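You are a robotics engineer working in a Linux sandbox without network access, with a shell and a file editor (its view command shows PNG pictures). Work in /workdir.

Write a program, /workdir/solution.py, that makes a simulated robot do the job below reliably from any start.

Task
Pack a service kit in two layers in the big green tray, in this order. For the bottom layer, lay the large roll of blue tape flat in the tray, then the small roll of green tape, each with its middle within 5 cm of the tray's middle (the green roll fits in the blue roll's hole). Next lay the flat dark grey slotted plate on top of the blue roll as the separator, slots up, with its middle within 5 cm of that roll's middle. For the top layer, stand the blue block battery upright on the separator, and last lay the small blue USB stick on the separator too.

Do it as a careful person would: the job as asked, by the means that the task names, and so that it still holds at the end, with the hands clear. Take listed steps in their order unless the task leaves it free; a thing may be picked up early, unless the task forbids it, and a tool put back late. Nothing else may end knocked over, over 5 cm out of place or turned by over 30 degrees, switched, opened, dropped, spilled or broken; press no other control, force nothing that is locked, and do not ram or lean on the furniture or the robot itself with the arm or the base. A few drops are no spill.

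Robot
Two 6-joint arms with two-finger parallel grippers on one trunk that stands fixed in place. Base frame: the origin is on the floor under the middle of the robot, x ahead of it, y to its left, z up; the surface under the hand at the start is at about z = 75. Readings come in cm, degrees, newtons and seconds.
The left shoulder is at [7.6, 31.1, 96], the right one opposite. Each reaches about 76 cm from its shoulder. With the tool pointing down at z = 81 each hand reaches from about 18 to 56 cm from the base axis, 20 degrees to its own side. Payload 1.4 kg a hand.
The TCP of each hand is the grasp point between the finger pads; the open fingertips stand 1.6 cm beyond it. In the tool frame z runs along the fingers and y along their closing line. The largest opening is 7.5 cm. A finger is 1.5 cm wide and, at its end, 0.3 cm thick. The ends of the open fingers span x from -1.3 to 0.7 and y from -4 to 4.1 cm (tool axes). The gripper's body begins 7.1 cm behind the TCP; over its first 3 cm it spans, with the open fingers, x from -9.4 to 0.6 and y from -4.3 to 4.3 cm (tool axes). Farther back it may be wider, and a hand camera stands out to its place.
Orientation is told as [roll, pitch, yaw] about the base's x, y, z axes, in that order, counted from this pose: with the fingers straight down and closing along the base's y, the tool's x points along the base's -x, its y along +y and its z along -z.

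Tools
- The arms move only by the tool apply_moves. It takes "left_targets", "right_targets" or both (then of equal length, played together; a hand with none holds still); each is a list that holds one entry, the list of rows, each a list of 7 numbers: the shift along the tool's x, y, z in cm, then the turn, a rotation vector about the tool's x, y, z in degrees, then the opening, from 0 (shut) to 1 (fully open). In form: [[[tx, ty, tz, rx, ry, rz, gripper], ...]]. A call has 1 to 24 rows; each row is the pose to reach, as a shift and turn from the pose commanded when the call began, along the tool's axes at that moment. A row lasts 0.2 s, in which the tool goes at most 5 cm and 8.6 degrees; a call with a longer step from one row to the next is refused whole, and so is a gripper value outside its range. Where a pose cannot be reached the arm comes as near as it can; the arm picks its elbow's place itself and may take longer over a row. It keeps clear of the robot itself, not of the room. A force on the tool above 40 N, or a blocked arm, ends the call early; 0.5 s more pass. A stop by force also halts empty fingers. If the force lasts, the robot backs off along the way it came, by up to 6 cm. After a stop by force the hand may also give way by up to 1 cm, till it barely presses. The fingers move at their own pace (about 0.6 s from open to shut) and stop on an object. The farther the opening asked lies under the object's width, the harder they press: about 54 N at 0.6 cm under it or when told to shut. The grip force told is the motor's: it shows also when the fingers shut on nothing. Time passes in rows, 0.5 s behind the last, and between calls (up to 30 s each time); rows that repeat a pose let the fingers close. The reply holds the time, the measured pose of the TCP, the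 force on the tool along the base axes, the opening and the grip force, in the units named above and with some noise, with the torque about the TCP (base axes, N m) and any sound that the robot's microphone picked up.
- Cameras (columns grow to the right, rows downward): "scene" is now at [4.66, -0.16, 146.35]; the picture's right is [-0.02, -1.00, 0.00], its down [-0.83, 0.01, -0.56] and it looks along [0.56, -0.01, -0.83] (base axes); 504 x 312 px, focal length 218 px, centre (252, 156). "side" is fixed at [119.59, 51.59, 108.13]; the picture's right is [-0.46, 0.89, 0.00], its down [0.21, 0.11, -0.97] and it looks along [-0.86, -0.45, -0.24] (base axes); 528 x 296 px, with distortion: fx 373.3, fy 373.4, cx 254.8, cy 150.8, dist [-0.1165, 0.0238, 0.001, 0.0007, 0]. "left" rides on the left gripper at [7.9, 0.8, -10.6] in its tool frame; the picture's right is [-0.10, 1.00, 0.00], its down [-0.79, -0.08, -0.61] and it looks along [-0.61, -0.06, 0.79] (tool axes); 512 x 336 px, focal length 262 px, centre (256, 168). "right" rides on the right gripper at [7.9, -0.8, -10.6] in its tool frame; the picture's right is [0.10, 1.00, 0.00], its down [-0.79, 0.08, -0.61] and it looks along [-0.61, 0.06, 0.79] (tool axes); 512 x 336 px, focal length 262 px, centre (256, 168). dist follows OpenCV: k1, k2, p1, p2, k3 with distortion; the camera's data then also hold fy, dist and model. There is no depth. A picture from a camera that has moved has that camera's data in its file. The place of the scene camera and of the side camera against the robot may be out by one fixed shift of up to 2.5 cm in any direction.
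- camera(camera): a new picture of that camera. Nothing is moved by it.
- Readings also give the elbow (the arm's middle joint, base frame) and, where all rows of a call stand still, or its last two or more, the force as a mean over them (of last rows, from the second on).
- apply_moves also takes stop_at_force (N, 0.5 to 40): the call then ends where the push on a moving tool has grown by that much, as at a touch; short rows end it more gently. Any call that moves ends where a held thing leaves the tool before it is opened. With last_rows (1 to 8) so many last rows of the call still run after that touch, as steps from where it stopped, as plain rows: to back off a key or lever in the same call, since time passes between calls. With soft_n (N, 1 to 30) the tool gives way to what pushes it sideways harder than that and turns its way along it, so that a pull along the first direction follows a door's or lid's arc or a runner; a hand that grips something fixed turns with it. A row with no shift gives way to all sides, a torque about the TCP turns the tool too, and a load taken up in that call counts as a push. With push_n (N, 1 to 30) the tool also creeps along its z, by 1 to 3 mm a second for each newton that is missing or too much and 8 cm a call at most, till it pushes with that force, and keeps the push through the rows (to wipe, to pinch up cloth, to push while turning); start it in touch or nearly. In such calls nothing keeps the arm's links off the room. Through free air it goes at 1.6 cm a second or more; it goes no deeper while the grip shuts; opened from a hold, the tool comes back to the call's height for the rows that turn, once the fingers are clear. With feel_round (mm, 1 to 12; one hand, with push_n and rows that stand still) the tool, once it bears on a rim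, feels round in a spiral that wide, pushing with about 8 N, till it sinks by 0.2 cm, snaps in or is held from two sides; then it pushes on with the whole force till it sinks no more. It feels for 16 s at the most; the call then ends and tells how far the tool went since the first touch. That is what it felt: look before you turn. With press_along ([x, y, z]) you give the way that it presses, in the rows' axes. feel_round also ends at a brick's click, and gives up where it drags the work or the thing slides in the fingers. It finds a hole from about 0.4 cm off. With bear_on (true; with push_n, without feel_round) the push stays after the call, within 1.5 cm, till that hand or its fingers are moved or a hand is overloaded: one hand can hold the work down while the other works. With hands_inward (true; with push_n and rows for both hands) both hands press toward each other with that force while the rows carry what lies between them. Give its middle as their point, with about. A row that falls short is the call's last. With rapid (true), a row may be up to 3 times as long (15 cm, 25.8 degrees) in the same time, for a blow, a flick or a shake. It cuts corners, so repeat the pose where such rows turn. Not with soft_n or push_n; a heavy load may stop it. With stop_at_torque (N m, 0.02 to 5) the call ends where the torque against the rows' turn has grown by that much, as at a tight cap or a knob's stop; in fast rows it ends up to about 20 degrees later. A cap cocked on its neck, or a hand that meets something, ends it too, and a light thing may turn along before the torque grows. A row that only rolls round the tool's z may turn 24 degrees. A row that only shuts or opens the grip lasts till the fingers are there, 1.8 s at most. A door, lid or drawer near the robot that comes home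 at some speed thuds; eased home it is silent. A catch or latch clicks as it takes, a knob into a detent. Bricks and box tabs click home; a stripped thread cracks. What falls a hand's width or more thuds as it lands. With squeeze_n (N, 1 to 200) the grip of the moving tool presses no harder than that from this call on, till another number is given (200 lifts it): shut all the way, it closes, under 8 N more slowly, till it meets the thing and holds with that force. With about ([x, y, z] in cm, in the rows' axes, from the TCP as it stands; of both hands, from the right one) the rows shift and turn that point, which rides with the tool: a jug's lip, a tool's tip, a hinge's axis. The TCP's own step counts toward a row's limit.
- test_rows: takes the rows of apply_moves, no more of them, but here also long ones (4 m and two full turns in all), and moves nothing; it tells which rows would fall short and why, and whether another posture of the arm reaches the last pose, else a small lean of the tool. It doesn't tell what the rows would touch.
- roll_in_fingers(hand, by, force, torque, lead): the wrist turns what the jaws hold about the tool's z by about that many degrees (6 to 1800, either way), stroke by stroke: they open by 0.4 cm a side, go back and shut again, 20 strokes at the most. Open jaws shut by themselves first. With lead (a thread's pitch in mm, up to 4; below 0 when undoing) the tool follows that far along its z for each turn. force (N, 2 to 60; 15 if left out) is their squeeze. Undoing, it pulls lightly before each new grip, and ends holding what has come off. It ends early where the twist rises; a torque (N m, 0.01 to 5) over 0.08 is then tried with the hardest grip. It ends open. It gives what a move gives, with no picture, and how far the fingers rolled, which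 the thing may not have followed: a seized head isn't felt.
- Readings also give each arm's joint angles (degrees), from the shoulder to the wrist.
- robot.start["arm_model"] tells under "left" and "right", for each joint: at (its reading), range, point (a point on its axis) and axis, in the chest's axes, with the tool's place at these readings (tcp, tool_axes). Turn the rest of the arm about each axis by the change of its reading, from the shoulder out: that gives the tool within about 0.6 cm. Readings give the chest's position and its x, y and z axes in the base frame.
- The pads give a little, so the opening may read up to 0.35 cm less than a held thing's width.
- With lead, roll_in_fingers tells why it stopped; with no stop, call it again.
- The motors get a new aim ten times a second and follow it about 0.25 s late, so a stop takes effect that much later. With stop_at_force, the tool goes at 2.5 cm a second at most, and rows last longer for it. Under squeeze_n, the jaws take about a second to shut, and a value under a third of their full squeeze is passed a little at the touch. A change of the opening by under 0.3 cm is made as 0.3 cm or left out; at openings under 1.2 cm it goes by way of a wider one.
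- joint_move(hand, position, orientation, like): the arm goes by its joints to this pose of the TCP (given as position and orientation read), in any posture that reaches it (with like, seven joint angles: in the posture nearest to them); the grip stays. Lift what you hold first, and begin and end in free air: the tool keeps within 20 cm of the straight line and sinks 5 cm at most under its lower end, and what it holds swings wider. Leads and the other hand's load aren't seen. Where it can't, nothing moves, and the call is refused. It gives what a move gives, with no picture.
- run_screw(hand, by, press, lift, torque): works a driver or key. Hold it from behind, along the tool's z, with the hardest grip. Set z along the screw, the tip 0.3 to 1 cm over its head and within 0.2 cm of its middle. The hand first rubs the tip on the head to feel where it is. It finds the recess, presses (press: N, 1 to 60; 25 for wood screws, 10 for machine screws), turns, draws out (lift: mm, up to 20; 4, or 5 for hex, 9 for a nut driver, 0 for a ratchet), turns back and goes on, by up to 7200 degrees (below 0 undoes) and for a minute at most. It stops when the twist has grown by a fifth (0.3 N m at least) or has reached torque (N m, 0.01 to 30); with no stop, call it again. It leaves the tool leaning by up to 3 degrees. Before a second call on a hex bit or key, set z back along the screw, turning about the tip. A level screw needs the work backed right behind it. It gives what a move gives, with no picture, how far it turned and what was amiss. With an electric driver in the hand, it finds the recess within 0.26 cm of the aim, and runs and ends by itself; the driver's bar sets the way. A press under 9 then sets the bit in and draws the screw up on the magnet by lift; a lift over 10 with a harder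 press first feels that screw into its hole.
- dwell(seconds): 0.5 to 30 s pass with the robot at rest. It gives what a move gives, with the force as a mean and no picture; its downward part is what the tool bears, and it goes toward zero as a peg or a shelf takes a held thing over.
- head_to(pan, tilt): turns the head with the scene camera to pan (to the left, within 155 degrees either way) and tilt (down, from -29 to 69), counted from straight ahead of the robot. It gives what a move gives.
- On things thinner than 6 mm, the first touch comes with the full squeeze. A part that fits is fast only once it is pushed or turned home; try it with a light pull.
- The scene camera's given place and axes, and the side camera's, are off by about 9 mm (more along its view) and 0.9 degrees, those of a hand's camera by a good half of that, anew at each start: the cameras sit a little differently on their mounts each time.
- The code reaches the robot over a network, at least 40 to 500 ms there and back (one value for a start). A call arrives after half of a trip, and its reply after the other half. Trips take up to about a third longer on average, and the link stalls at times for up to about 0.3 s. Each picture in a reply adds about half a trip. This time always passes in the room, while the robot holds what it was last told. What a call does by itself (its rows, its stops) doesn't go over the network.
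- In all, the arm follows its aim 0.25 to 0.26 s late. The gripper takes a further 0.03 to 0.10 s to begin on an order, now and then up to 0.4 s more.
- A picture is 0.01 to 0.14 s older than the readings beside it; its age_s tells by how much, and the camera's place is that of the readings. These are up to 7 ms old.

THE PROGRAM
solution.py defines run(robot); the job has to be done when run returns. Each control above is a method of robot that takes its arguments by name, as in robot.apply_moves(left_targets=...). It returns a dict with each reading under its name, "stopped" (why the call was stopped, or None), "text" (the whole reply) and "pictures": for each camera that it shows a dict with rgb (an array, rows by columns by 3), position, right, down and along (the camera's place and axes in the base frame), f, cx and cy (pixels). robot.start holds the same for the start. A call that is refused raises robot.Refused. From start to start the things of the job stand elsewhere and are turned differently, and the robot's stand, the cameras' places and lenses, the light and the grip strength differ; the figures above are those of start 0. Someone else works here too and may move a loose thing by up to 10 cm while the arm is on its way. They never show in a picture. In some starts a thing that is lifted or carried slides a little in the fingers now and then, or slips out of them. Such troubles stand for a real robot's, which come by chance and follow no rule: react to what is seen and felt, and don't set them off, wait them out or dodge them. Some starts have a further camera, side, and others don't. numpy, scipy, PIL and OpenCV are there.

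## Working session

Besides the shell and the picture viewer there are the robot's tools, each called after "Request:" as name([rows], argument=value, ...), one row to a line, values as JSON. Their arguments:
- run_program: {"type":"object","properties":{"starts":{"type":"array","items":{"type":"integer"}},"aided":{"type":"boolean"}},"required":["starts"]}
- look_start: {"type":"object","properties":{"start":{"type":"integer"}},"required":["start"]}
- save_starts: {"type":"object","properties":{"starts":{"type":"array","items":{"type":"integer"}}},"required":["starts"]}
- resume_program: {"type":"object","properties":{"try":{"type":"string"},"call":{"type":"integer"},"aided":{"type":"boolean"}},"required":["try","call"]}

Start 0 reads:
time: 0.0
left_position: [25.77, 46.99, 97.48]
left_orientation: [0.6, 0.0, 0.1]
left_wrist_force: [0.7, 0.1, 0.1]
left_moment: [-0.03, 0.0, -0.01]
left_grip_width: 7.51
left_gripper_force: 0.1
left_joint angles: [-34.9, 4.7, 0.0, 100.9, 74.1, 90.5, -34.7]
left_elbow: [9.4, 32.4, 122.29]
right_position: [29.98, -14.45, 97.64]
right_orientation: [0.4, 0.0, 0.0]
right_wrist_force: [0.9, 0.1, 0.3]
right_moment: [0.01, -0.03, -0.02]
right_grip_width: 7.51
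right_gripper_force: 0.1
right_joint angles: [28.5, 11.1, 0.0, 93.2, 75.5, 89.6, 28.5]
right_elbow: [12.19, -26.6, 121.9]
chest position: [-0.0, 0.01, 96.0]
chest axes: [[1.0, -0.0004, 0.0], [0.0004, 1.0, 0.0], [0.0, 0.0, 1.0]]
head pan, tilt: [-1.0, 55.7]
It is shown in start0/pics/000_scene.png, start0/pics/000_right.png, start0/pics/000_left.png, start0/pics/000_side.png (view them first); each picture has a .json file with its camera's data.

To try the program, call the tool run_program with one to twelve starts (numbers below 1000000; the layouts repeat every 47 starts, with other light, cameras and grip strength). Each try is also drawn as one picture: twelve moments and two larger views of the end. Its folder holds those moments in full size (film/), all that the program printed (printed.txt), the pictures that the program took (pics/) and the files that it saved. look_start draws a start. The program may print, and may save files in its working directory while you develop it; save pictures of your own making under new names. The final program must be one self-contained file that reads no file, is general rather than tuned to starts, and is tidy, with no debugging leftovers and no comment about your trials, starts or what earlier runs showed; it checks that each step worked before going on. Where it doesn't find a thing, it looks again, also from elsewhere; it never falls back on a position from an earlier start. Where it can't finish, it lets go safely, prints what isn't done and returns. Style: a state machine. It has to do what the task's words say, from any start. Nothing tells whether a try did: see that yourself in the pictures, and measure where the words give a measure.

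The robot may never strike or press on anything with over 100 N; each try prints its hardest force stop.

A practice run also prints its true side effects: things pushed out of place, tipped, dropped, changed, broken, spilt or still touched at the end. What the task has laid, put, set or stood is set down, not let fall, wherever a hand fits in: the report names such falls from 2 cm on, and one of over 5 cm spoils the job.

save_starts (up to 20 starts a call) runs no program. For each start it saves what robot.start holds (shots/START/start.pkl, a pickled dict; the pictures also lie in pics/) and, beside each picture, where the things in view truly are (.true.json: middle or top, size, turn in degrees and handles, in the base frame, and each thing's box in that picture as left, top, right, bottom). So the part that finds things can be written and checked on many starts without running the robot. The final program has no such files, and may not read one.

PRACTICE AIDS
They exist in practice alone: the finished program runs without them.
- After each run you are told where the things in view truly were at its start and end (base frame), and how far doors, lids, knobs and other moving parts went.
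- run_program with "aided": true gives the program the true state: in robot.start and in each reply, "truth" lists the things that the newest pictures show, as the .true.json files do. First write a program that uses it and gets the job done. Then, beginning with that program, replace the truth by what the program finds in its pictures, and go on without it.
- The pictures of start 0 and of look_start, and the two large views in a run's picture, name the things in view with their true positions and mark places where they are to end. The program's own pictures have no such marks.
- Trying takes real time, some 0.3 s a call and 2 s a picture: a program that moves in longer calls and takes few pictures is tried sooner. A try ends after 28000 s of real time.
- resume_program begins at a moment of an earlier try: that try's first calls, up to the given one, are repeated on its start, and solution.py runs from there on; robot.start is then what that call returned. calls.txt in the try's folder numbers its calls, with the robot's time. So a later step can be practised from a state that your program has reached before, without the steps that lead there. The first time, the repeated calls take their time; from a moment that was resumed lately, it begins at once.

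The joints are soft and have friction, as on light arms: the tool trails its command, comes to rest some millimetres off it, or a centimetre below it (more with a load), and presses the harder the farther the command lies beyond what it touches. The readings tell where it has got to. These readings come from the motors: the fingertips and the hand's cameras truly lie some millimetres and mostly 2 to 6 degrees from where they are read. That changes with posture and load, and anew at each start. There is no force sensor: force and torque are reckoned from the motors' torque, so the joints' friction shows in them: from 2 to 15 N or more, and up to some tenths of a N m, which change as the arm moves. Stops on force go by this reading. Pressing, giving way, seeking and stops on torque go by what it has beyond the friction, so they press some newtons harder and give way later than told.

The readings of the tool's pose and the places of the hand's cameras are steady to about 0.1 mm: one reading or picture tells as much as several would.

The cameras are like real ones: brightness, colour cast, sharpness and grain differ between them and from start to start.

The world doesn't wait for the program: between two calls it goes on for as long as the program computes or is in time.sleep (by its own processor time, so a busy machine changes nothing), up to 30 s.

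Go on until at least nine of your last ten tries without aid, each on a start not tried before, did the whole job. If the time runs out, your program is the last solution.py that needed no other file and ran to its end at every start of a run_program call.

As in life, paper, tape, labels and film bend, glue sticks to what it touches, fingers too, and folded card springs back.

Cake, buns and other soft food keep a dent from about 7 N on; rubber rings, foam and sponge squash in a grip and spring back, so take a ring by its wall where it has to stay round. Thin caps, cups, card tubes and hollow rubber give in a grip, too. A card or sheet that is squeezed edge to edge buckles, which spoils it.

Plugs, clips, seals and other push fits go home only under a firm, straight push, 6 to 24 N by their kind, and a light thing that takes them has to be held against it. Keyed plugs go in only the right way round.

```bash
cd /workdir; ls -laR . | head -50; cat start0/pics/*.json; nproc; free -g; python3 -V
```

```text
.:
total 16
drwxr-xr-x  4 agent agent 4096 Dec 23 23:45 .
drwxr-xr-x 22 root  root  4096 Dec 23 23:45 ..
drwxr-xr-x  2 agent agent 4096 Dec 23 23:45 pics
drwxr-xr-x  3 agent agent 4096 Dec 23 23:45 start0

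./pics:
total 8
drwxr-xr-x 2 agent agent 4096 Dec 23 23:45 .
drwxr-xr-x 4 agent agent 4096 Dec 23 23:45 ..

./start0:
total 12
drwxr-xr-x 3 agent agent 4096 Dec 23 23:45 .
drwxr-xr-x 4 agent agent 4096 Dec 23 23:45 ..
drwxr-xr-x 2 agent agent 4096 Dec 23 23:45 pics

./start0/pics:
total 940
drwxr-xr-x 2 agent agent   4096 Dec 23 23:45 .
drwxr-xr-x 3 agent agent   4096 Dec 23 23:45 ..
-rw-r--r-- 1 agent agent    197 Jan  1  1970 000_left.json
-rw-r--r-- 1 agent agent 209672 Jan  1  1970 000_left.png
-rw-r--r-- 1 agent agent    197 Jan  1  1970 000_right.json
-rw-r--r-- 1 agent agent 218910 Jan  1  1970 000_right.png
-rw-r--r-- 1 agent agent    194 Jan  1  1970 000_scene.json
-rw-r--r-- 1 agent agent 239461 Jan  1  1970 000_scene.png
-rw-r--r-- 1 agent agent    273 Jan  1  1970 000_side.json
-rw-r--r-- 1 agent agent 259788 Jan  1  1970 000_side.png
{"position": [17.88, 47.61, 108.09], "right": [0.0957, 0.9953, 0.0112], "down": [0.7861, -0.0824, 0.6126], "along": [0.6107, -0.0498, -0.7903], "f": 261.5, "cx": 256.0, "cy": 168.0, "age_s": 0.025}{"position": [21.98, -15.24, 108.27], "right": [-0.0967, 0.9953, 0.0077], "down": [0.7864, 0.0717, 0.6136], "along": [0.6101, 0.0654, -0.7896], "f": 261.5, "cx": 256.0, "cy": 168.0, "age_s": 0.044}{"position": [4.66, -0.16, 146.35], "right": [-0.0172, -0.9999, 0.0], "down": [-0.8263, 0.0142, -0.563], "along": [0.563, -0.0097, -0.8264], "f": 218.5, "cx": 252.0, "cy": 156.0, "age_s": 0.033}{"position": [119.59, 51.59, 108.13], "right": [-0.4584, 0.8888, 0.0], "down": [0.2114, 0.109, -0.9713], "along": [-0.8633, -0.4452, -0.2379], "f": 373.3, "cx": 254.8, "cy": 150.8, "fy": 373.4, "dist": [-0.1165, 0.0238, 0.001, 0.0007, 0], "model": "radial", "age_s": 0.099}2
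               total        used        free      shared  buff/cache   available
Mem:               3           0           3           0           0           3
Swap:              0           0           0
Python 3.13.15
```

View /workdir/start0/pics/000_scene.png

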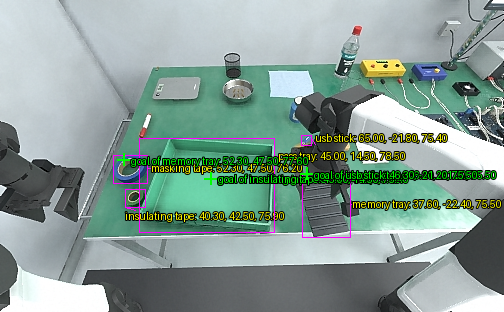

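View /workdir/start0/pics/000_right.png

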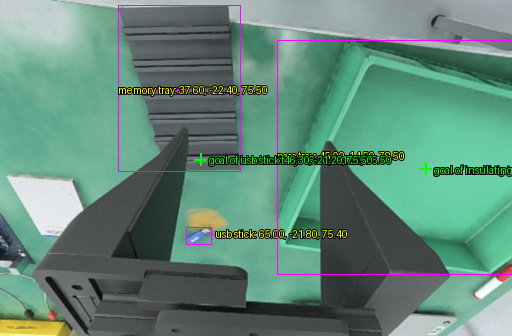

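View /workdir/start0/pics/000_left.png

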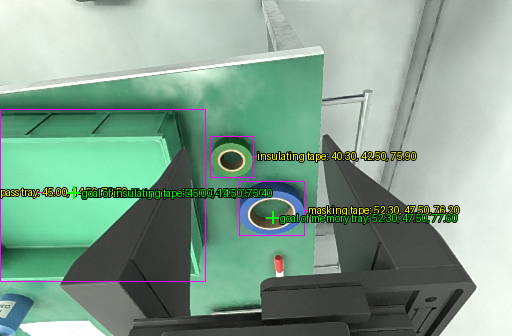

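View /workdir/start0/pics/000_side.png

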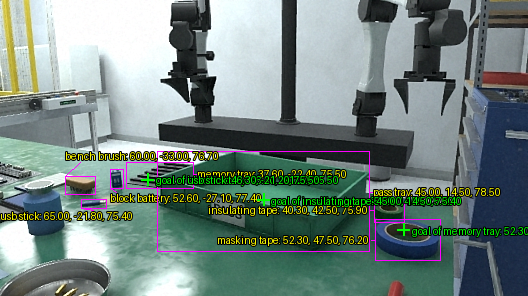

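Request:
save_starts(starts=[0,1,2,3,4,5,6,7,8,9,10,11,12,13,14,15,16,17,18,19])

```text
shots/0: start.pkl, pics/000_scene.true.json, pics/000_right.true.json, pics/000_left.true.json, pics/000_side.true.json
shots/1: start.pkl, pics/000_scene.true.json, pics/000_right.true.json, pics/000_left.true.json, pics/000_side.true.json
shots/2: start.pkl, pics/000_scene.true.json, pics/000_right.true.json, pics/000_left.true.json, pics/000_side.true.json
shots/3: start.pkl, pics/000_scene.true.json, pics/000_right.true.json, pics/000_left.true.json, pics/000_side.true.json
shots/4: start.pkl, pics/000_scene.true.json, pics/000_right.true.json, pics/000_left.true.json, pics/000_side.true.json
shots/5: start.pkl, pics/000_scene.true.json, pics/000_right.true.json, pics/000_left.true.json, pics/000_side.true.json
shots/6: start.pkl, pics/000_scene.true.json, pics/000_right.true.json, pics/000_left.true.json, pics/000_side.true.json
shots/7: start.pkl, pics/000_scene.true.json, pics/000_right.true.json, pics/000_left.true.json, pics/000_side.true.json
shots/8: start.pkl, pics/000_scene.true.json, pics/000_right.true.json, pics/000_left.true.json, pics/000_side.true.json
shots/9: start.pkl, pics/000_scene.true.json, pics/000_right.true.json, pics/000_left.true.json, pics/000_side.true.json
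shots/10: start.pkl, pics/000_scene.true.json, pics/000_right.true.json, pics/000_left.true.json, pics/000_side.true.json
shots/11: start.pkl, pics/000_scene.true.json, pics/000_right.true.json, pics/000_left.true.json, pics/000_side.true.json
shots/12: start.pkl, pics/000_scene.true.json, pics/000_right.true.json, pics/000_left.true.json, pics/000_side.true.json
shots/13: start.pkl, pics/000_scene.true.json, pics/000_right.true.json, pics/000_left.true.json, pics/000_side.true.json
shots/14: start.pkl, pics/000_scene.true.json, pics/000_right.true.json, pics/000_left.true.json, pics/000_side.true.json
shots/15: start.pkl, pics/000_scene.true.json, pics/000_right.true.json, pics/000_left.true.json, pics/000_side.true.json
shots/16: start.pkl, pics/000_scene.true.json, pics/000_right.true.json, pics/000_left.true.json, pics/000_side.true.json
shots/17: start.pkl, pics/000_scene.true.json, pics/000_right.true.json, pics/000_left.true.json, pics/000_side.true.json
shots/18: start.pkl, pics/000_scene.true.json, pics/000_right.true.json, pics/000_left.true.json, pics/000_side.true.json
shots/19: start.pkl, pics/000_scene.true.json, pics/000_right.true.json, pics/000_left.true.json, pics/000_side.true.json
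```

```bash
cd /workdir; ls -la shots/0 shots/0/pics; for c in scene right left side; do cat shots/0/pics/000_$c.true.json; echo; done; python3 -c "
import pickle
d=pickle.load(open('shots/0/start.pkl','rb'))
for k,v in d.items():
    if k=='pictures':
        for c,p in v.items(): print(c,{a:(b.shape if hasattr(b,'shape') and b.size>10 else b) for a,b in p.items()})
    else: print(k,repr(v))
"; pip list 2>/dev/null
```

```text
shots/0:
total 1944
drwxr-xr-x  3 agent agent    4096 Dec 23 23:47 .
drwxr-xr-x 22 agent agent    4096 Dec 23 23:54 ..
drwxr-xr-x  2 agent agent    4096 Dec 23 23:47 pics
-rw-r--r--  1 agent agent 1977992 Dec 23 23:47 start.pkl

shots/0/pics:
total 960
drwxr-xr-x 2 agent agent   4096 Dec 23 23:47 .
drwxr-xr-x 3 agent agent   4096 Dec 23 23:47 ..
-rw-r--r-- 1 agent agent    197 Jan  1  1970 000_left.json
-rw-r--r-- 1 agent agent 213800 Jan  1  1970 000_left.png
-rw-r--r-- 1 agent agent   1141 Jan  1  1970 000_left.true.json
-rw-r--r-- 1 agent agent    197 Jan  1  1970 000_right.json
-rw-r--r-- 1 agent agent 223618 Jan  1  1970 000_right.png
-rw-r--r-- 1 agent agent   1140 Jan  1  1970 000_right.true.json
-rw-r--r-- 1 agent agent    194 Jan  1  1970 000_scene.json
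-rw-r--r-- 1 agent agent 236043 Jan  1  1970 000_scene.png
-rw-r--r-- 1 agent agent   1201 Jan  1  1970 000_scene.true.json
-rw-r--r-- 1 agent agent    273 Jan  1  1970 000_side.json
-rw-r--r-- 1 agent agent 259171 Jan  1  1970 000_side.png
-rw-r--r-- 1 agent agent   1256 Jan  1  1970 000_side.true.json
{"time_s": 0.0, "things": [{"name": "masking tape", "centre": [52.3, 47.5, 76.2], "size": [11.2, 11.2, 2.5], "yaw": -169.0, "tilt": 0, "foot_top_z": [75.0, 77.5], "box": [113, 155, 147, 183]}, {"name": "pass crate", "top": [45.0, 14.5, 75.4], "size": [39.2, 29.2], "yaw": 84.0}, {"name": "insulating tape", "centre": [40.3, 42.5, 75.9], "size": [6.2, 6.2, 1.9], "yaw": -85.0, "tilt": 0, "foot_top_z": [75.0, 76.9], "box": [125, 189, 145, 207]}, {"name": "memory tray", "centre": [37.6, -22.4, 75.5], "size": [12.0, 22.5, 1.0], "yaw": 97.0, "tilt": 0, "foot_top_z": [75.0, 76.0], "box": [302, 174, 350, 237]}, {"name": "block battery", "centre": [52.6, -27.1, 77.4], "size": [2.6, 1.8, 4.8], "yaw": 144.0, "tilt": 0, "foot_top_z": [75.0, 79.8]}, {"name": "usb stick", "centre": [65.0, -21.8, 75.4], "size": [5.8, 1.8, 0.9], "yaw": 137.0, "tilt": 0, "foot_top_z": [75.0, 75.9], "box": [301, 135, 311, 145]}, {"name": "pass tray", "centre": [45.0, 14.5, 78.5], "size": [40.0, 30.0, 7.0], "yaw": 84.0, "tilt": 0, "foot_top_z": [75.0, 82.0], "box": [139, 138, 274, 232]}, {"name": "bench brush", "centre": [60.0, -33.0, 76.7], "size": [9.5, 3.6, 3.4], "yaw": -90.0, "tilt": 0, "foot_top_z": [75.0, 78.4]}]}
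{"time_s": 0.0, "things": [{"name": "masking tape", "centre": [52.3, 47.5, 76.2], "size": [11.2, 11.2, 2.5], "yaw": -169.0, "tilt": 0, "foot_top_z": [75.0, 77.5]}, {"name": "pass crate", "top": [45.0, 14.5, 75.4], "size": [39.2, 29.2], "yaw": 84.0}, {"name": "insulating tape", "centre": [40.3, 42.5, 75.9], "size": [6.2, 6.2, 1.9], "yaw": -85.0, "tilt": 0, "foot_top_z": [75.0, 76.9]}, {"name": "memory tray", "centre": [37.6, -22.4, 75.5], "size": [12.0, 22.5, 1.0], "yaw": 97.0, "tilt": 0, "foot_top_z": [75.0, 76.0], "box": [118, 5, 240, 171]}, {"name": "block battery", "centre": [52.6, -27.1, 77.4], "size": [2.6, 1.8, 4.8], "yaw": 144.0, "tilt": 0, "foot_top_z": [75.0, 79.8]}, {"name": "usb stick", "centre": [65.0, -21.8, 75.4], "size": [5.8, 1.8, 0.9], "yaw": 137.0, "tilt": 0, "foot_top_z": [75.0, 75.9], "box": [186, 227, 211, 244]}, {"name": "pass tray", "centre": [45.0, 14.5, 78.5], "size": [40.0, 30.0, 7.0], "yaw": 84.0, "tilt": 0, "foot_top_z": [75.0, 82.0], "box": [277, 40, 512, 274]}, {"name": "bench brush", "centre": [60.0, -33.0, 76.7], "size": [9.5, 3.6, 3.4], "yaw": -90.0, "tilt": 0, "foot_top_z": [75.0, 78.4]}]}
{"time_s": 0.0, "things": [{"name": "masking tape", "centre": [52.3, 47.5, 76.2], "size": [11.2, 11.2, 2.5], "yaw": -169.0, "tilt": 0, "foot_top_z": [75.0, 77.5], "box": [239, 181, 304, 235]}, {"name": "pass crate", "top": [45.0, 14.5, 75.4], "size": [39.2, 29.2], "yaw": 84.0}, {"name": "insulating tape", "centre": [40.3, 42.5, 75.9], "size": [6.2, 6.2, 1.9], "yaw": -85.0, "tilt": 0, "foot_top_z": [75.0, 76.9], "box": [210, 136, 253, 177]}, {"name": "memory tray", "centre": [37.6, -22.4, 75.5], "size": [12.0, 22.5, 1.0], "yaw": 97.0, "tilt": 0, "foot_top_z": [75.0, 76.0]}, {"name": "block battery", "centre": [52.6, -27.1, 77.4], "size": [2.6, 1.8, 4.8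], "yaw": 144.0, "tilt": 0, "foot_top_z": [75.0, 79.8]}, {"name": "usb stick", "centre": [65.0, -21.8, 75.4], "size": [5.8, 1.8, 0.9], "yaw": 137.0, "tilt": 0, "foot_top_z": [75.0, 75.9]}, {"name": "pass tray", "centre": [45.0, 14.5, 78.5], "size": [40.0, 30.0, 7.0], "yaw": 84.0, "tilt": 0, "foot_top_z": [75.0, 82.0], "box": [0, 109, 205, 281]}, {"name": "bench brush", "centre": [60.0, -33.0, 76.7], "size": [9.5, 3.6, 3.4], "yaw": -90.0, "tilt": 0, "foot_top_z": [75.0, 78.4]}]}
{"time_s": 0.0, "things": [{"name": "masking tape", "centre": [52.3, 47.5, 76.2], "size": [11.2, 11.2, 2.5], "yaw": -169.0, "tilt": 0, "foot_top_z": [75.0, 77.5], "box": [375, 219, 440, 260]}, {"name": "pass crate", "top": [45.0, 14.5, 75.4], "size": [39.2, 29.2], "yaw": 84.0}, {"name": "insulating tape", "centre": [40.3, 42.5, 75.9], "size": [6.2, 6.2, 1.9], "yaw": -85.0, "tilt": 0, "foot_top_z": [75.0, 76.9], "box": [374, 203, 404, 222]}, {"name": "memory tray", "centre": [37.6, -22.4, 75.5], "size": [12.0, 22.5, 1.0], "yaw": 97.0, "tilt": 0, "foot_top_z": [75.0, 76.0], "box": [126, 162, 193, 188]}, {"name": "block battery", "centre": [52.6, -27.1, 77.4], "size": [2.6, 1.8, 4.8], "yaw": 144.0, "tilt": 0, "foot_top_z": [75.0, 79.8], "box": [110, 169, 123, 188]}, {"name": "usb stick", "centre": [65.0, -21.8, 75.4], "size": [5.8, 1.8, 0.9], "yaw": 137.0, "tilt": 0, "foot_top_z": [75.0, 75.9], "box": [81, 199, 106, 208]}, {"name": "pass tray", "centre": [45.0, 14.5, 78.5], "size": [40.0, 30.0, 7.0], "yaw": 84.0, "tilt": 0, "foot_top_z": [75.0, 82.0], "box": [157, 151, 369, 251]}, {"name": "bench brush", "centre": [60.0, -33.0, 76.7], "size": [9.5, 3.6, 3.4], "yaw": -90.0, "tilt": 0, "foot_top_z": [75.0, 78.4], "box": [65, 176, 95, 194]}]}
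stopped None
text 'time: 0.0\nleft_position: [25.77, 46.99, 97.48]\nleft_orientation: [0.6, 0.0, 0.1]\nleft_wrist_force: [0.7, 0.1, 0.1]\nleft_moment: [-0.03, 0.0, -0.01]\nleft_grip_width: 7.51\nleft_gripper_force: 0.1\nleft_joint angles: [-34.9, 4.7, 0.0, 100.9, 74.1, 90.5, -34.7]\nleft_elbow: [9.4, 32.4, 122.29]\nright_position: [29.98, -14.45, 97.64]\nright_orientation: [0.4, 0.0, 0.0]\nright_wrist_force: [0.9, 0.1, 0.3]\nright_moment: [0.01, -0.03, -0.02]\nright_grip_width: 7.51\nright_gripper_force: 0.1\nright_joint angles: [28.5, 11.1, 0.0, 93.2, 75.5, 89.6, 28.5]\nright_elbow: [12.19, -26.6, 121.9]\nchest position: [-0.0, 0.01, 96.0]\nchest axes: [[1.0, -0.0004, 0.0], [0.0004, 1.0, 0.0], [0.0, 0.0, 1.0]]\nhead pan, tilt: [-1.0, 55.7]'
time 0.0
left_position [25.77, 46.99, 97.48]
left_orientation [0.6, 0.0, 0.1]
left_wrist_force [0.7, 0.1, 0.1]
left_moment [-0.03, 0.0, -0.01]
left_grip_width 7.51
left_gripper_force 0.1
left_joint angles [-34.9, 4.7, 0.0, 100.9, 74.1, 90.5, -34.7]
left_elbow [9.4, 32.4, 122.29]
right_position [29.98, -14.45, 97.64]
right_orientation [0.4, 0.0, 0.0]
right_wrist_force [0.9, 0.1, 0.3]
right_moment [0.01, -0.03, -0.02]
right_grip_width 7.51
right_gripper_force 0.1
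right_joint angles [28.5, 11.1, 0.0, 93.2, 75.5, 89.6, 28.5]
right_elbow [12.19, -26.6, 121.9]
chest position [-0.0, 0.01, 96.0]
chest axes [[1.0, -0.0004, 0.0], [0.0004, 1.0, 0.0], [0.0, 0.0, 1.0]]
head pan, tilt [-1.0, 55.7]
scene {'position': array([  4.66,  -0.16, 146.35]), 'right': array([-0.0172, -0.9999,  0.    ]), 'down': array([-0.8263,  0.0142, -0.563 ]), 'along': array([ 0.563 , -0.0097, -0.8264]), 'f': 218.5, 'cx': 252.0, 'cy': 156.0, 'age_s': 0.033, 'rgb': (312, 504, 3)}
right {'position': array([ 21.98, -15.24, 108.27]), 'right': array([-0.0967,  0.9953,  0.0077]), 'down': array([0.7864, 0.0717, 0.6136]), 'along': array([ 0.6101,  0.0654, -0.7896]), 'f': 261.5, 'cx': 256.0, 'cy': 168.0, 'age_s': 0.044, 'rgb': (336, 512, 3)}
left {'position': array([ 17.88,  47.61, 108.09]), 'right': array([0.0957, 0.9953, 0.0112]), 'down': array([ 0.7861, -0.0824,  0.6126]), 'along': array([ 0.6107, -0.0498, -0.7903]), 'f': 261.5, 'cx': 256.0, 'cy': 168.0, 'age_s': 0.025, 'rgb': (336, 512, 3)}
side {'position': array([119.59,  51.59, 108.13]), 'right': array([-0.4584,  0.8888,  0.    ]), 'down': array([ 0.2114,  0.109 , -0.9713]), 'along': array([-0.8633, -0.4452, -0.2379]), 'f': 373.3, 'cx': 254.8, 'cy': 150.8, 'fy': 373.4, 'dist': array([-0.1165,  0.0238,  0.001 ,  0.0007,  0.    ]), 'model': 'radial', 'age_s': 0.099, 'rgb': (296, 528, 3)}
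arm_model {'left': {'at': [-34.91, 4.72, 0.0, 100.88, 74.06, 90.51, -34.74], 'range': [[-148.0, 173.0], [-88.0, 118.0], [0.0, 0.0], [2.0, 175.0], [-88.0, 88.0], [2.0, 178.0], [-118.0, 118.0]], 'point': [[6.0, 30.0, -4.09], [7.64, 31.14, 0.0], [7.64, 31.14, 0.0], [9.42, 32.39, 26.31], [30.1, 46.81, 25.5], [33.37, 49.1, 18.12], [30.13, 46.88, 14.57]], 'axis': [[0.0, 0.0, -1.0], [-0.5722, 0.8201, 0.0], [0.0, 0.0, 0.0], [-0.5722, 0.8201, 0.0], [-0.5722, 0.8201, 0.0], [0.8201, 0.5722, 0.006], [0.0002, -0.0107, 0.9999]], 'slides': [False, False, False, False, False, False, False], 'tcp': [25.73, 47.01, 1.47], 'tool_axes': [[-1.0, -0.0029, 0.0001], [-0.0029, 0.9999, 0.0107], [-0.0002, 0.0107, -0.9999]]}, 'right': {'at': [28.54, 11.1, 0.0, 93.2, 75.53, 89.6, 28.5], 'range': [[-148.0, 173.0], [-88.0, 118.0], [0.0, 0.0], [2.0, 175.0], [-88.0, 88.0], [2.0, 178.0], [-118.0, 118.0]], 'point': [[6.0, -30.0, -4.09], [7.76, -29.04, 0.0], [7.76, -29.04, 0.0], [12.22, -26.61, 25.91], [34.38, -14.56, 25.67], [37.87, -12.67, 18.28], [34.4, -14.53, 14.74]], 'axis': [[0.0, 0.0, 1.0], [-0.4778, 0.8785, 0.0], [0.0, 0.0, 0.0], [-0.4778, 0.8785, 0.0], [-0.4778, 0.8785, 0.0], [-0.8785, -0.4778, -0.003], [-0.0007, 0.0075, -1.0]], 'slides': [False, False, False, False, False, False, False], 'tcp': [29.99, -14.43, 1.64], 'tool_axes': [[-1.0, -0.0008, 0.0007], [-0.0008, 1.0, 0.0075], [-0.0007, 0.0075, -1.0]]}}
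```

```bash
cd /workdir; cat > tab.py <<'E'
import json,glob,pickle,sys,os
for s in sorted(int(x) for x in os.listdir('shots')):
    if len(sys.argv)>1 and s<int(sys.argv[1]): continue
    d=pickle.load(open(f'shots/{s}/start.pkl','rb'))
    t=json.load(open(f'shots/{s}/pics/000_scene.true.json'))
    print(s,'L',d['left_position'],'R',d['right_position'],d['head pan, tilt'],d['chest position'],list(d['pictures']), [ (p['f']) for p in d['pictures'].values()])
    for th in t['things']:
        print('    ',th['name'],th.get('centre',th.get('top')),th['size'],th['yaw'],th.get('tilt'))
E
python3 tab.py; python3 -c "
import cv2,scipy,numpy;print(cv2.__version__,scipy.__version__,numpy.__version__)"; python3 -c "import torch"; python3 -c "import sklearn"; which gcc g++ cc; python3 -c "import matplotlib"
```

```text
0 L [25.77, 46.99, 97.48] R [29.98, -14.45, 97.64] [-1.0, 55.7] [-0.0, 0.01, 96.0] ['scene', 'right', 'left', 'side'] [218.5, 261.5, 261.5, 373.3]
     masking tape [52.3, 47.5, 76.2] [11.2, 11.2, 2.5] -169.0 0
     pass crate [45.0, 14.5, 75.4] [39.2, 29.2] 84.0 None
     insulating tape [40.3, 42.5, 75.9] [6.2, 6.2, 1.9] -85.0 0
     memory tray [37.6, -22.4, 75.5] [12.0, 22.5, 1.0] 97.0 0
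     block battery [52.6, -27.1, 77.4] [2.6, 1.8, 4.8] 144.0 0
     usb stick [65.0, -21.8, 75.4] [5.8, 1.8, 0.9] 137.0 0
     pass tray [45.0, 14.5, 78.5] [40.0, 30.0, 7.0] 84.0 0
     bench brush [60.0, -33.0, 76.7] [9.5, 3.6, 3.4] -90.0 0
1 L [29.71, 41.03, 97.44] R [33.62, -20.6, 97.66] [-10.1, 60.9] [-0.01, -0.01, 96.0] ['scene', 'right', 'left', 'side'] [244.4, 261.5, 261.5, 373.3]
     masking tape [54.4, 27.2, 76.2] [11.2, 11.2, 2.5] 92.0 0
     pass crate [48.5, -1.9, 75.4] [39.2, 29.2] -95.0 None
     insulating tape [40.3, 29.0, 75.9] [6.2, 6.2, 1.9] 29.0 0
     memory tray [38.4, -44.3, 75.5] [12.0, 22.5, 1.0] -177.0 0
     block battery [63.2, -35.1, 77.4] [2.6, 1.8, 4.8] -131.0 0
     usb stick [69.3, -27.9, 75.4] [5.8, 1.8, 0.9] -118.0 0
     pass tray [48.5, -1.9, 78.5] [40.0, 30.0, 7.0] -95.0 0
     bench brush [60.0, -43.0, 76.7] [9.5, 3.6, 3.4] -90.0 0
2 L [27.43, 44.27, 97.45] R [29.59, -15.43, 97.63] [16.1, 59.4] [0.01, -0.01, 96.01] ['scene', 'right', 'left', 'side'] [193.6, 261.5, 261.5, 346.7]
     masking tape [71.8, 30.5, 76.2] [11.2, 11.2, 2.5] -115.0 0
     pass crate [48.1, 3.7, 75.4] [39.2, 29.2] -8.0 None
     insulating tape [43.3, 33.9, 75.9] [6.2, 6.2, 1.9] 29.0 0
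     memory tray [42.8, -23.3, 75.5] [12.0, 22.5, 1.0] 88.0 0
     block battery [56.7, -35.1, 77.4] [2.6, 1.8, 4.8] 127.0 0
     usb stick [73.7, -20.7, 75.4] [5.8, 1.8, 0.9] 179.0 0
     pass tray [48.1, 3.7, 78.5] [40.0, 30.0, 7.0] -8.0 0
3 L [26.65, 6.31, 97.68] R [33.57, -20.69, 97.65] [-8.7, 58.7] [-0.01, 0.02, 95.98] ['scene', 'right', 'left', 'side'] [225.3, 261.5, 261.5, 326.3]
     masking tape [63.8, 45.2, 76.2] [11.2, 11.2, 2.5] -76.0 0
     pass crate [50.1, 4.7, 75.4] [39.2, 29.2] 12.0 None
     insulating tape [43.4, 34.0, 75.9] [6.2, 6.2, 1.9] 26.0 0
     memory tray [39.9, -37.8, 75.5] [12.0, 22.5, 1.0] -157.0 0
     block battery [54.1, -35.0, 77.4] [2.6, 1.8, 4.8] -93.0 0
     usb stick [75.4, -32.1, 75.4] [5.8, 1.8, 0.9] 87.0 0
     pass tray [50.1, 4.7, 78.5] [40.0, 30.0, 7.0] 12.0 0
     bench brush [65.0, -38.0, 76.7] [9.5, 3.6, 3.4] -90.0 0
4 L [25.14, 47.74, 97.4] R [25.89, -8.39, 101.4] [2.0, 48.0] [0.02, -0.01, 96.01] ['scene', 'right', 'left', 'side'] [218.0, 261.5, 261.5, 373.3]
     masking tape [60.9, 39.4, 76.2] [11.2, 11.2, 2.5] 88.0 0
     pass crate [51.0, 12.0, 75.4] [39.2, 29.2] 177.0 None
     insulating tape [44.9, 48.3, 75.9] [6.2, 6.2, 1.9] 2.0 0
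     memory tray [43.7, -30.5, 75.5] [12.0, 22.5, 1.0] 163.0 0
     block battery [63.8, -9.7, 77.4] [2.6, 1.8, 4.8] -35.0 0
     usb stick [74.5, -9.9, 75.4] [5.8, 1.8, 0.9] 97.0 0
     pass tray [51.0, 12.0, 78.5] [40.0, 30.0, 7.0] 177.0 0
5 L [27.04, 45.66, 97.58] R [30.98, -12.31, 97.71] [-12.6, 57.8] [-0.01, -0.0, 96.0] ['scene', 'right', 'left', 'side'] [243.7, 261.5, 261.5, 373.3]
     masking tape [57.9, 39.9, 76.2] [11.2, 11.2, 2.5] -128.0 0
     pass crate [51.4, 10.5, 75.4] [39.2, 29.2] 178.0 None
     insulating tape [37.9, 35.0, 75.9] [6.2, 6.2, 1.9] 84.0 0
     memory tray [41.4, -31.6, 75.5] [12.0, 22.5, 1.0] 176.0 0
     block battery [55.0, -28.3, 77.4] [2.6, 1.8, 4.8] -157.0 0
     usb stick [73.6, -16.6, 75.4] [5.8, 1.8, 0.9] -21.0 0
     pass tray [51.4, 10.5, 78.5] [40.0, 30.0, 7.0] 178.0 0
6 L [27.36, 45.28, 97.43] R [29.35, -15.66, 101.6] [-11.5, 58.8] [0.02, 0.01, 96.01] ['scene', 'right', 'left', 'side'] [254.1, 261.5, 261.5, 373.3]
     masking tape [56.3, 32.7, 76.2] [11.2, 11.2, 2.5] -84.0 0
     pass crate [37.0, 5.0, 75.4] [39.2, 29.2] -90.0 None
     insulating tape [35.0, 31.2, 75.9] [6.2, 6.2, 1.9] 114.0 0
     memory tray [38.6, -32.2, 75.5] [12.0, 22.5, 1.0] -130.0 0
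     block battery [54.6, -12.8, 77.4] [2.6, 1.8, 4.8] 103.0 0
     usb stick [67.9, -16.3, 75.4] [5.8, 1.8, 0.9] 87.0 0
     pass tray [37.0, 5.0, 78.5] [40.0, 30.0, 7.0] -90.0 0
     bench brush [55.0, -38.0, 76.7] [9.5, 3.6, 3.4] -90.0 0
7 L [28.52, 42.56, 97.34] R [32.75, -22.04, 97.66] [-3.6, 56.7] [0.01, 0.0, 95.99] ['scene', 'right', 'left', 'side'] [223.5, 261.5, 261.5, 373.3]
     masking tape [52.0, 32.2, 76.2] [11.2, 11.2, 2.5] -136.0 0
     pass crate [45.8, 0.6, 75.4] [39.2, 29.2] 179.0 None
     insulating tape [33.2, 24.4, 75.9] [6.2, 6.2, 1.9] -38.0 0
     memory tray [38.4, -36.7, 75.5] [12.0, 22.5, 1.0] 135.0 0
     block battery [56.4, -23.0, 77.4] [2.6, 1.8, 4.8] -100.0 0
     usb stick [59.9, -22.6, 75.4] [5.8, 1.8, 0.9] -88.0 0
     pass tray [45.8, 0.6, 78.5] [40.0, 30.0, 7.0] 179.0 0
     bench brush [60.0, -43.0, 76.7] [9.5, 3.6, 3.4] -90.0 0
8 L [26.92, 45.27, 97.44] R [29.6, -15.47, 97.6] [9.4, 53.4] [-0.01, -0.0, 96.0] ['scene', 'right', 'left', 'side'] [219.6, 261.5, 261.5, 373.3]
     masking tape [59.1, 33.4, 76.2] [11.2, 11.2, 2.5] -179.0 0
     pass crate [57.2, 7.2, 75.4] [39.2, 29.2] -1.0 None
     insulating tape [36.4, 29.7, 75.9] [6.2, 6.2, 1.9] 51.0 0
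     memory tray [48.3, -27.8, 75.5] [12.0, 22.5, 1.0] -108.0 0
     block battery [51.4, -13.2, 77.4] [2.6, 1.8, 4.8] -94.0 0
     usb stick [65.2, -22.3, 75.4] [5.8, 1.8, 0.9] -95.0 0
     pass tray [57.2, 7.2, 78.5] [40.0, 30.0, 7.0] -1.0 0
     bench brush [65.0, -33.0, 76.7] [9.5, 3.6, 3.4] -90.0 0
9 L [29.21, 42.07, 99.9] R [34.0, -19.86, 97.63] [-0.4, 58.6] [-0.01, -0.01, 95.99] ['scene', 'right', 'left', 'side'] [219.3, 261.5, 261.5, 361.8]
     masking tape [65.4, 29.5, 76.2] [11.2, 11.2, 2.5] -84.0 0
     pass crate [44.0, -1.3, 75.4] [39.2, 29.2] 163.0 None
     insulating tape [41.4, 29.7, 75.9] [6.2, 6.2, 1.9] 135.0 0
     memory tray [37.8, -40.1, 75.5] [12.0, 22.5, 1.0] -159.0 0
     block battery [52.5, -28.0, 77.4] [2.6, 1.8, 4.8] 138.0 0
     usb stick [70.5, -28.0, 75.4] [5.8, 1.8, 0.9] -121.0 0
     pass tray [44.0, -1.3, 78.5] [40.0, 30.0, 7.0] 163.0 0
     bench brush [60.0, -43.0, 76.7] [9.5, 3.6, 3.4] -90.0 0
10 L [27.68, 44.43, 100.98] R [28.8, -16.76, 102.64] [-14.0, 55.6] [-0.01, 0.01, 96.01] ['scene', 'right', 'left', 'side'] [192.1, 261.5, 261.5, 373.3]
     masking tape [53.0, 44.4, 76.2] [11.2, 11.2, 2.5] 49.0 0
     pass crate [46.5, 1.9, 75.4] [39.2, 29.2] 169.0 None
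     insulating tape [39.6, 26.9, 75.9] [6.2, 6.2, 1.9] -68.0 0
     memory tray [46.2, -30.8, 75.5] [12.0, 22.5, 1.0] -179.0 0
     block battery [55.1, -25.6, 77.4] [2.6, 1.8, 4.8] -64.0 0
     usb stick [63.3, -25.5, 75.4] [5.8, 1.8, 0.9] 119.0 0
     pass tray [46.5, 1.9, 78.5] [40.0, 30.0, 7.0] 169.0 0
11 L [30.67, 13.15, 97.71] R [31.06, -11.84, 97.61] [5.3, 62.2] [0.01, -0.01, 96.0] ['scene', 'right', 'left', 'side'] [209.8, 261.5, 261.5, 358.4]
     masking tape [55.1, 35.9, 76.2] [11.2, 11.2, 2.5] 166.0 0
     pass crate [41.5, 5.8, 75.4] [39.2, 29.2] -96.0 None
     insulating tape [39.7, 32.0, 75.9] [6.2, 6.2, 1.9] -178.0 0
     memory tray [31.9, -29.9, 75.5] [12.0, 22.5, 1.0] 130.0 0
     block battery [54.2, -20.0, 77.4] [2.6, 1.8, 4.8] 164.0 0
     usb stick [62.5, -19.0, 75.4] [5.8, 1.8, 0.9] -152.0 0
     pass tray [41.5, 5.8, 78.5] [40.0, 30.0, 7.0] -96.0 0
     bench brush [55.0, -38.0, 76.7] [9.5, 3.6, 3.4] -90.0 0
12 L [25.14, 47.67, 97.39] R [25.94, -8.4, 102.43] [17.1, 57.0] [-0.01, 0.01, 96.01] ['scene', 'right', 'left', 'side'] [191.5, 261.5, 261.5, 373.3]
     masking tape [50.9, 41.3, 76.2] [11.2, 11.2, 2.5] 109.0 0
     pass crate [44.9, 10.2, 75.4] [39.2, 29.2] 1.0 None
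     insulating tape [32.9, 42.5, 75.9] [6.2, 6.2, 1.9] 84.0 0
     memory tray [34.8, -21.3, 75.5] [12.0, 22.5, 1.0] 97.0 0
     block battery [46.2, -10.9, 77.4] [2.6, 1.8, 4.8] -105.0 0
     usb stick [56.7, -20.0, 75.4] [5.8, 1.8, 0.9] -42.0 0
     pass tray [44.9, 10.2, 78.5] [40.0, 30.0, 7.0] 1.0 0
13 L [29.25, 41.26, 97.42] R [30.17, -25.34, 97.61] [-16.3, 68.4] [0.0, -0.01, 95.98] ['scene', 'right', 'left', 'side'] [203.6, 261.5, 261.5, 373.3]
     masking tape [54.0, 33.3, 76.2] [11.2, 11.2, 2.5] 72.0 0
     pass crate [45.8, -1.1, 75.4] [39.2, 29.2] -94.0 None
     insulating tape [32.7, 33.4, 75.9] [6.2, 6.2, 1.9] 16.0 0
     memory tray [29.9, -42.0, 75.5] [12.0, 22.5, 1.0] 161.0 0
     block battery [46.1, -27.7, 77.4] [2.6, 1.8, 4.8] -49.0 0
     usb stick [61.8, -32.2, 75.4] [5.8, 1.8, 0.9] -49.0 0
     pass tray [45.8, -1.1, 78.5] [40.0, 30.0, 7.0] -94.0 0
     bench brush [55.0, -43.0, 76.7] [9.5, 3.6, 3.4] -90.0 0
14 L [29.01, 42.17, 97.41] R [31.75, -23.29, 97.66] [1.5, 63.7] [-0.01, 0.0, 95.98] ['scene', 'right', 'left', 'side'] [192.7, 261.5, 261.5, 373.3]
     masking tape [63.4, 29.5, 76.2] [11.2, 11.2, 2.5] 1.0 0
     pass crate [52.8, 1.7, 75.4] [39.2, 29.2] -164.0 None
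     insulating tape [35.2, 41.3, 75.9] [6.2, 6.2, 1.9] 34.0 0
     memory tray [36.3, -44.5, 75.5] [12.0, 22.5, 1.0] 143.0 0
     block battery [44.0, -23.9, 77.4] [2.6, 1.8, 4.8] -45.0 0
     usb stick [64.2, -31.9, 75.4] [5.8, 1.8, 0.9] -168.0 0
     pass tray [52.8, 1.7, 78.5] [40.0, 30.0, 7.0] -164.0 0
     bench brush [60.0, -43.0, 76.7] [9.5, 3.6, 3.4] -90.0 0
15 L [25.9, 46.47, 102.35] R [30.49, -13.26, 97.65] [7.1, 66.9] [-0.01, 0.0, 96.01] ['scene', 'right', 'left', 'side'] [211.1, 261.5, 261.5, 369.5]
     masking tape [59.3, 47.9, 76.2] [11.2, 11.2, 2.5] -118.0 0
     pass crate [42.9, 12.1, 75.4] [39.2, 29.2] 3.0 None
     insulating tape [35.1, 41.3, 75.9] [6.2, 6.2, 1.9] -49.0 0
     memory tray [39.4, -38.6, 75.5] [12.0, 22.5, 1.0] 174.0 0
     block battery [65.8, -11.0, 77.4] [2.6, 1.8, 4.8] 45.0 0
     usb stick [61.2, -16.0, 75.4] [5.8, 1.8, 0.9] 10.0 0
     pass tray [42.9, 12.1, 78.5] [40.0, 30.0, 7.0] 3.0 0
     bench brush [60.0, -33.0, 76.7] [9.5, 3.6, 3.4] -90.0 0
16 L [27.15, 44.67, 97.38] R [28.18, -17.82, 101.91] [-3.0, 58.3] [0.0, 0.0, 95.98] ['scene', 'right', 'left', 'side'] [223.7, 261.5, 261.5, 373.3]
     masking tape [63.5, 31.4, 76.2] [11.2, 11.2, 2.5] -71.0 0
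     pass crate [43.5, 5.9, 75.4] [39.2, 29.2] -1.0 None
     insulating tape [30.6, 37.5, 75.9] [6.2, 6.2, 1.9] 9.0 0
     memory tray [40.7, -36.7, 75.5] [12.0, 22.5, 1.0] 136.0 0
     block battery [51.3, -18.2, 77.4] [2.6, 1.8, 4.8] -140.0 0
     usb stick [66.2, -13.2, 75.4] [5.8, 1.8, 0.9] -179.0 0
     pass tray [43.5, 5.9, 78.5] [40.0, 30.0, 7.0] -1.0 0
17 L [27.32, 45.18, 97.51] R [30.51, -13.24, 97.66] [-7.3, 54.3] [-0.01, -0.0, 96.01] ['scene', 'right', 'left', 'side'] [256.9, 261.5, 261.5, 373.3]
     masking tape [58.3, 40.0, 76.2] [11.2, 11.2, 2.5] 126.0 0
     pass crate [52.2, 8.3, 75.4] [39.2, 29.2] -177.0 None
     insulating tape [41.6, 34.1, 75.9] [6.2, 6.2, 1.9] -119.0 0
     memory tray [37.4, -37.0, 75.5] [12.0, 22.5, 1.0] 152.0 0
     block battery [51.3, -18.5, 77.4] [2.6, 1.8, 4.8] 130.0 0
     usb stick [67.9, -19.7, 75.4] [5.8, 1.8, 0.9] -47.0 0
     pass tray [52.2, 8.3, 78.5] [40.0, 30.0, 7.0] -177.0 0
     bench brush [60.0, -38.0, 76.7] [9.5, 3.6, 3.4] -90.0 0
18 L [26.43, 46.28, 97.59] R [31.5, -11.17, 97.64] [9.7, 66.9] [-0.01, -0.02, 96.03] ['scene', 'right', 'left', 'side'] [226.3, 261.5, 261.5, 342.4]
     masking tape [53.0, 50.5, 76.2] [11.2, 11.2, 2.5] 168.0 0
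     pass crate [44.4, 7.9, 75.4] [39.2, 29.2] 99.0 None
     insulating tape [26.4, 50.1, 75.9] [6.2, 6.2, 1.9] -94.0 0
     memory tray [30.1, -36.0, 75.5] [12.0, 22.5, 1.0] 152.0 0
     block battery [44.7, -23.4, 77.4] [2.6, 1.8, 4.8] -87.0 0
     usb stick [64.0, -22.5, 75.4] [5.8, 1.8, 0.9] 1.0 0
     pass tray [44.4, 7.9, 78.5] [40.0, 30.0, 7.0] 99.0 0
     bench brush [55.0, -33.0, 76.7] [9.5, 3.6, 3.4] -90.0 0
19 L [25.64, 47.19, 97.52] R [29.98, -14.77, 97.68] [15.1, 67.7] [0.02, -0.0, 96.0] ['scene', 'right', 'left', 'side'] [195.3, 261.5, 261.5, 373.3]
     masking tape [56.5, 42.2, 76.2] [11.2, 11.2, 2.5] -84.0 0
     pass crate [57.2, 10.0, 75.4] [39.2, 29.2] -12.0 None
     insulating tape [39.1, 46.5, 75.9] [6.2, 6.2, 1.9] -36.0 0
     memory tray [41.1, -31.3, 75.5] [12.0, 22.5, 1.0] 132.0 0
     block battery [54.7, -12.5, 77.4] [2.6, 1.8, 4.8] -174.0 0
     usb stick [71.3, -13.5, 75.4] [5.8, 1.8, 0.9] 134.0 0
     pass tray [57.2, 10.0, 78.5] [40.0, 30.0, 7.0] -12.0 0
     bench brush [65.0, -33.0, 76.7] [9.5, 3.6, 3.4] -90.0 0
4.12.0 1.16.1 2.3.5Traceback (most recent call last):
  File "<string>", line 1, in <module>
    import torch
ModuleNotFoundError: No module named 'torch'
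Traceback (most recent call last):
  File "<string>", line 1, in <module>
    import sklearn
ModuleNotFoundError: No module named 'sklearn'
which: no gcc in (/usr/local/sbin:/usr/local/bin:/usr/sbin:/usr/bin:/sbin:/bin)
which: no g++ in (/usr/local/sbin:/usr/local/bin:/usr/sbin:/usr/bin:/sbin:/bin)
which: no cc in (/usr/local/sbin:/usr/local/bin:/usr/sbin:/usr/bin:/sbin:/bin)
Traceback (most recent call last):
  File "<string>", line 1, in <module>
    import matplotlib
ModuleNotFoundError: No module named 'matplotlib'
```

```bash
cd /workdir; mkdir -p v; cat > mont.py <<'E'
import cv2,sys,numpy as np
def mont(files,out,cols=3,scale=1.0,labels=None):
    ims=[]
    for i,f in enumerate(files):
        im=cv2.imread(f) if isinstance(f,str) else f.copy()
        if im is None: im=np.zeros((10,10,3),np.uint8)
        im=cv2.resize(im,None,fx=scale,fy=scale,interpolation=cv2.INTER_CUBIC)
        lab=labels[i] if labels else (f[-32:] if isinstance(f,str) else str(i))
        cv2.putText(im,lab,(3,12),0,0.45,(0,0,255),1)
        ims.append(im)
    h=max(i.shape[0] for i in ims);w=max(i.shape[1] for i in ims)
    rows=(len(ims)+cols-1)//cols
    M=np.zeros((rows*h,cols*w,3),np.uint8)
    for k,im in enumerate(ims): M[k//cols*h:k//cols*h+im.shape[0],k%cols*w:k%cols*w+im.shape[1]]=im
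    cv2.imwrite(out,M)
if __name__=='__main__':
    mont(sys.argv[4:],sys.argv[1],int(sys.argv[2]),float(sys.argv[3]))
E
python3 mont.py v/a.png 3 1.2 shots/{0,1,2,3,4,5,6,7,8,9,10,11}/pics/000_scene.png
```

```text
(no output)
```

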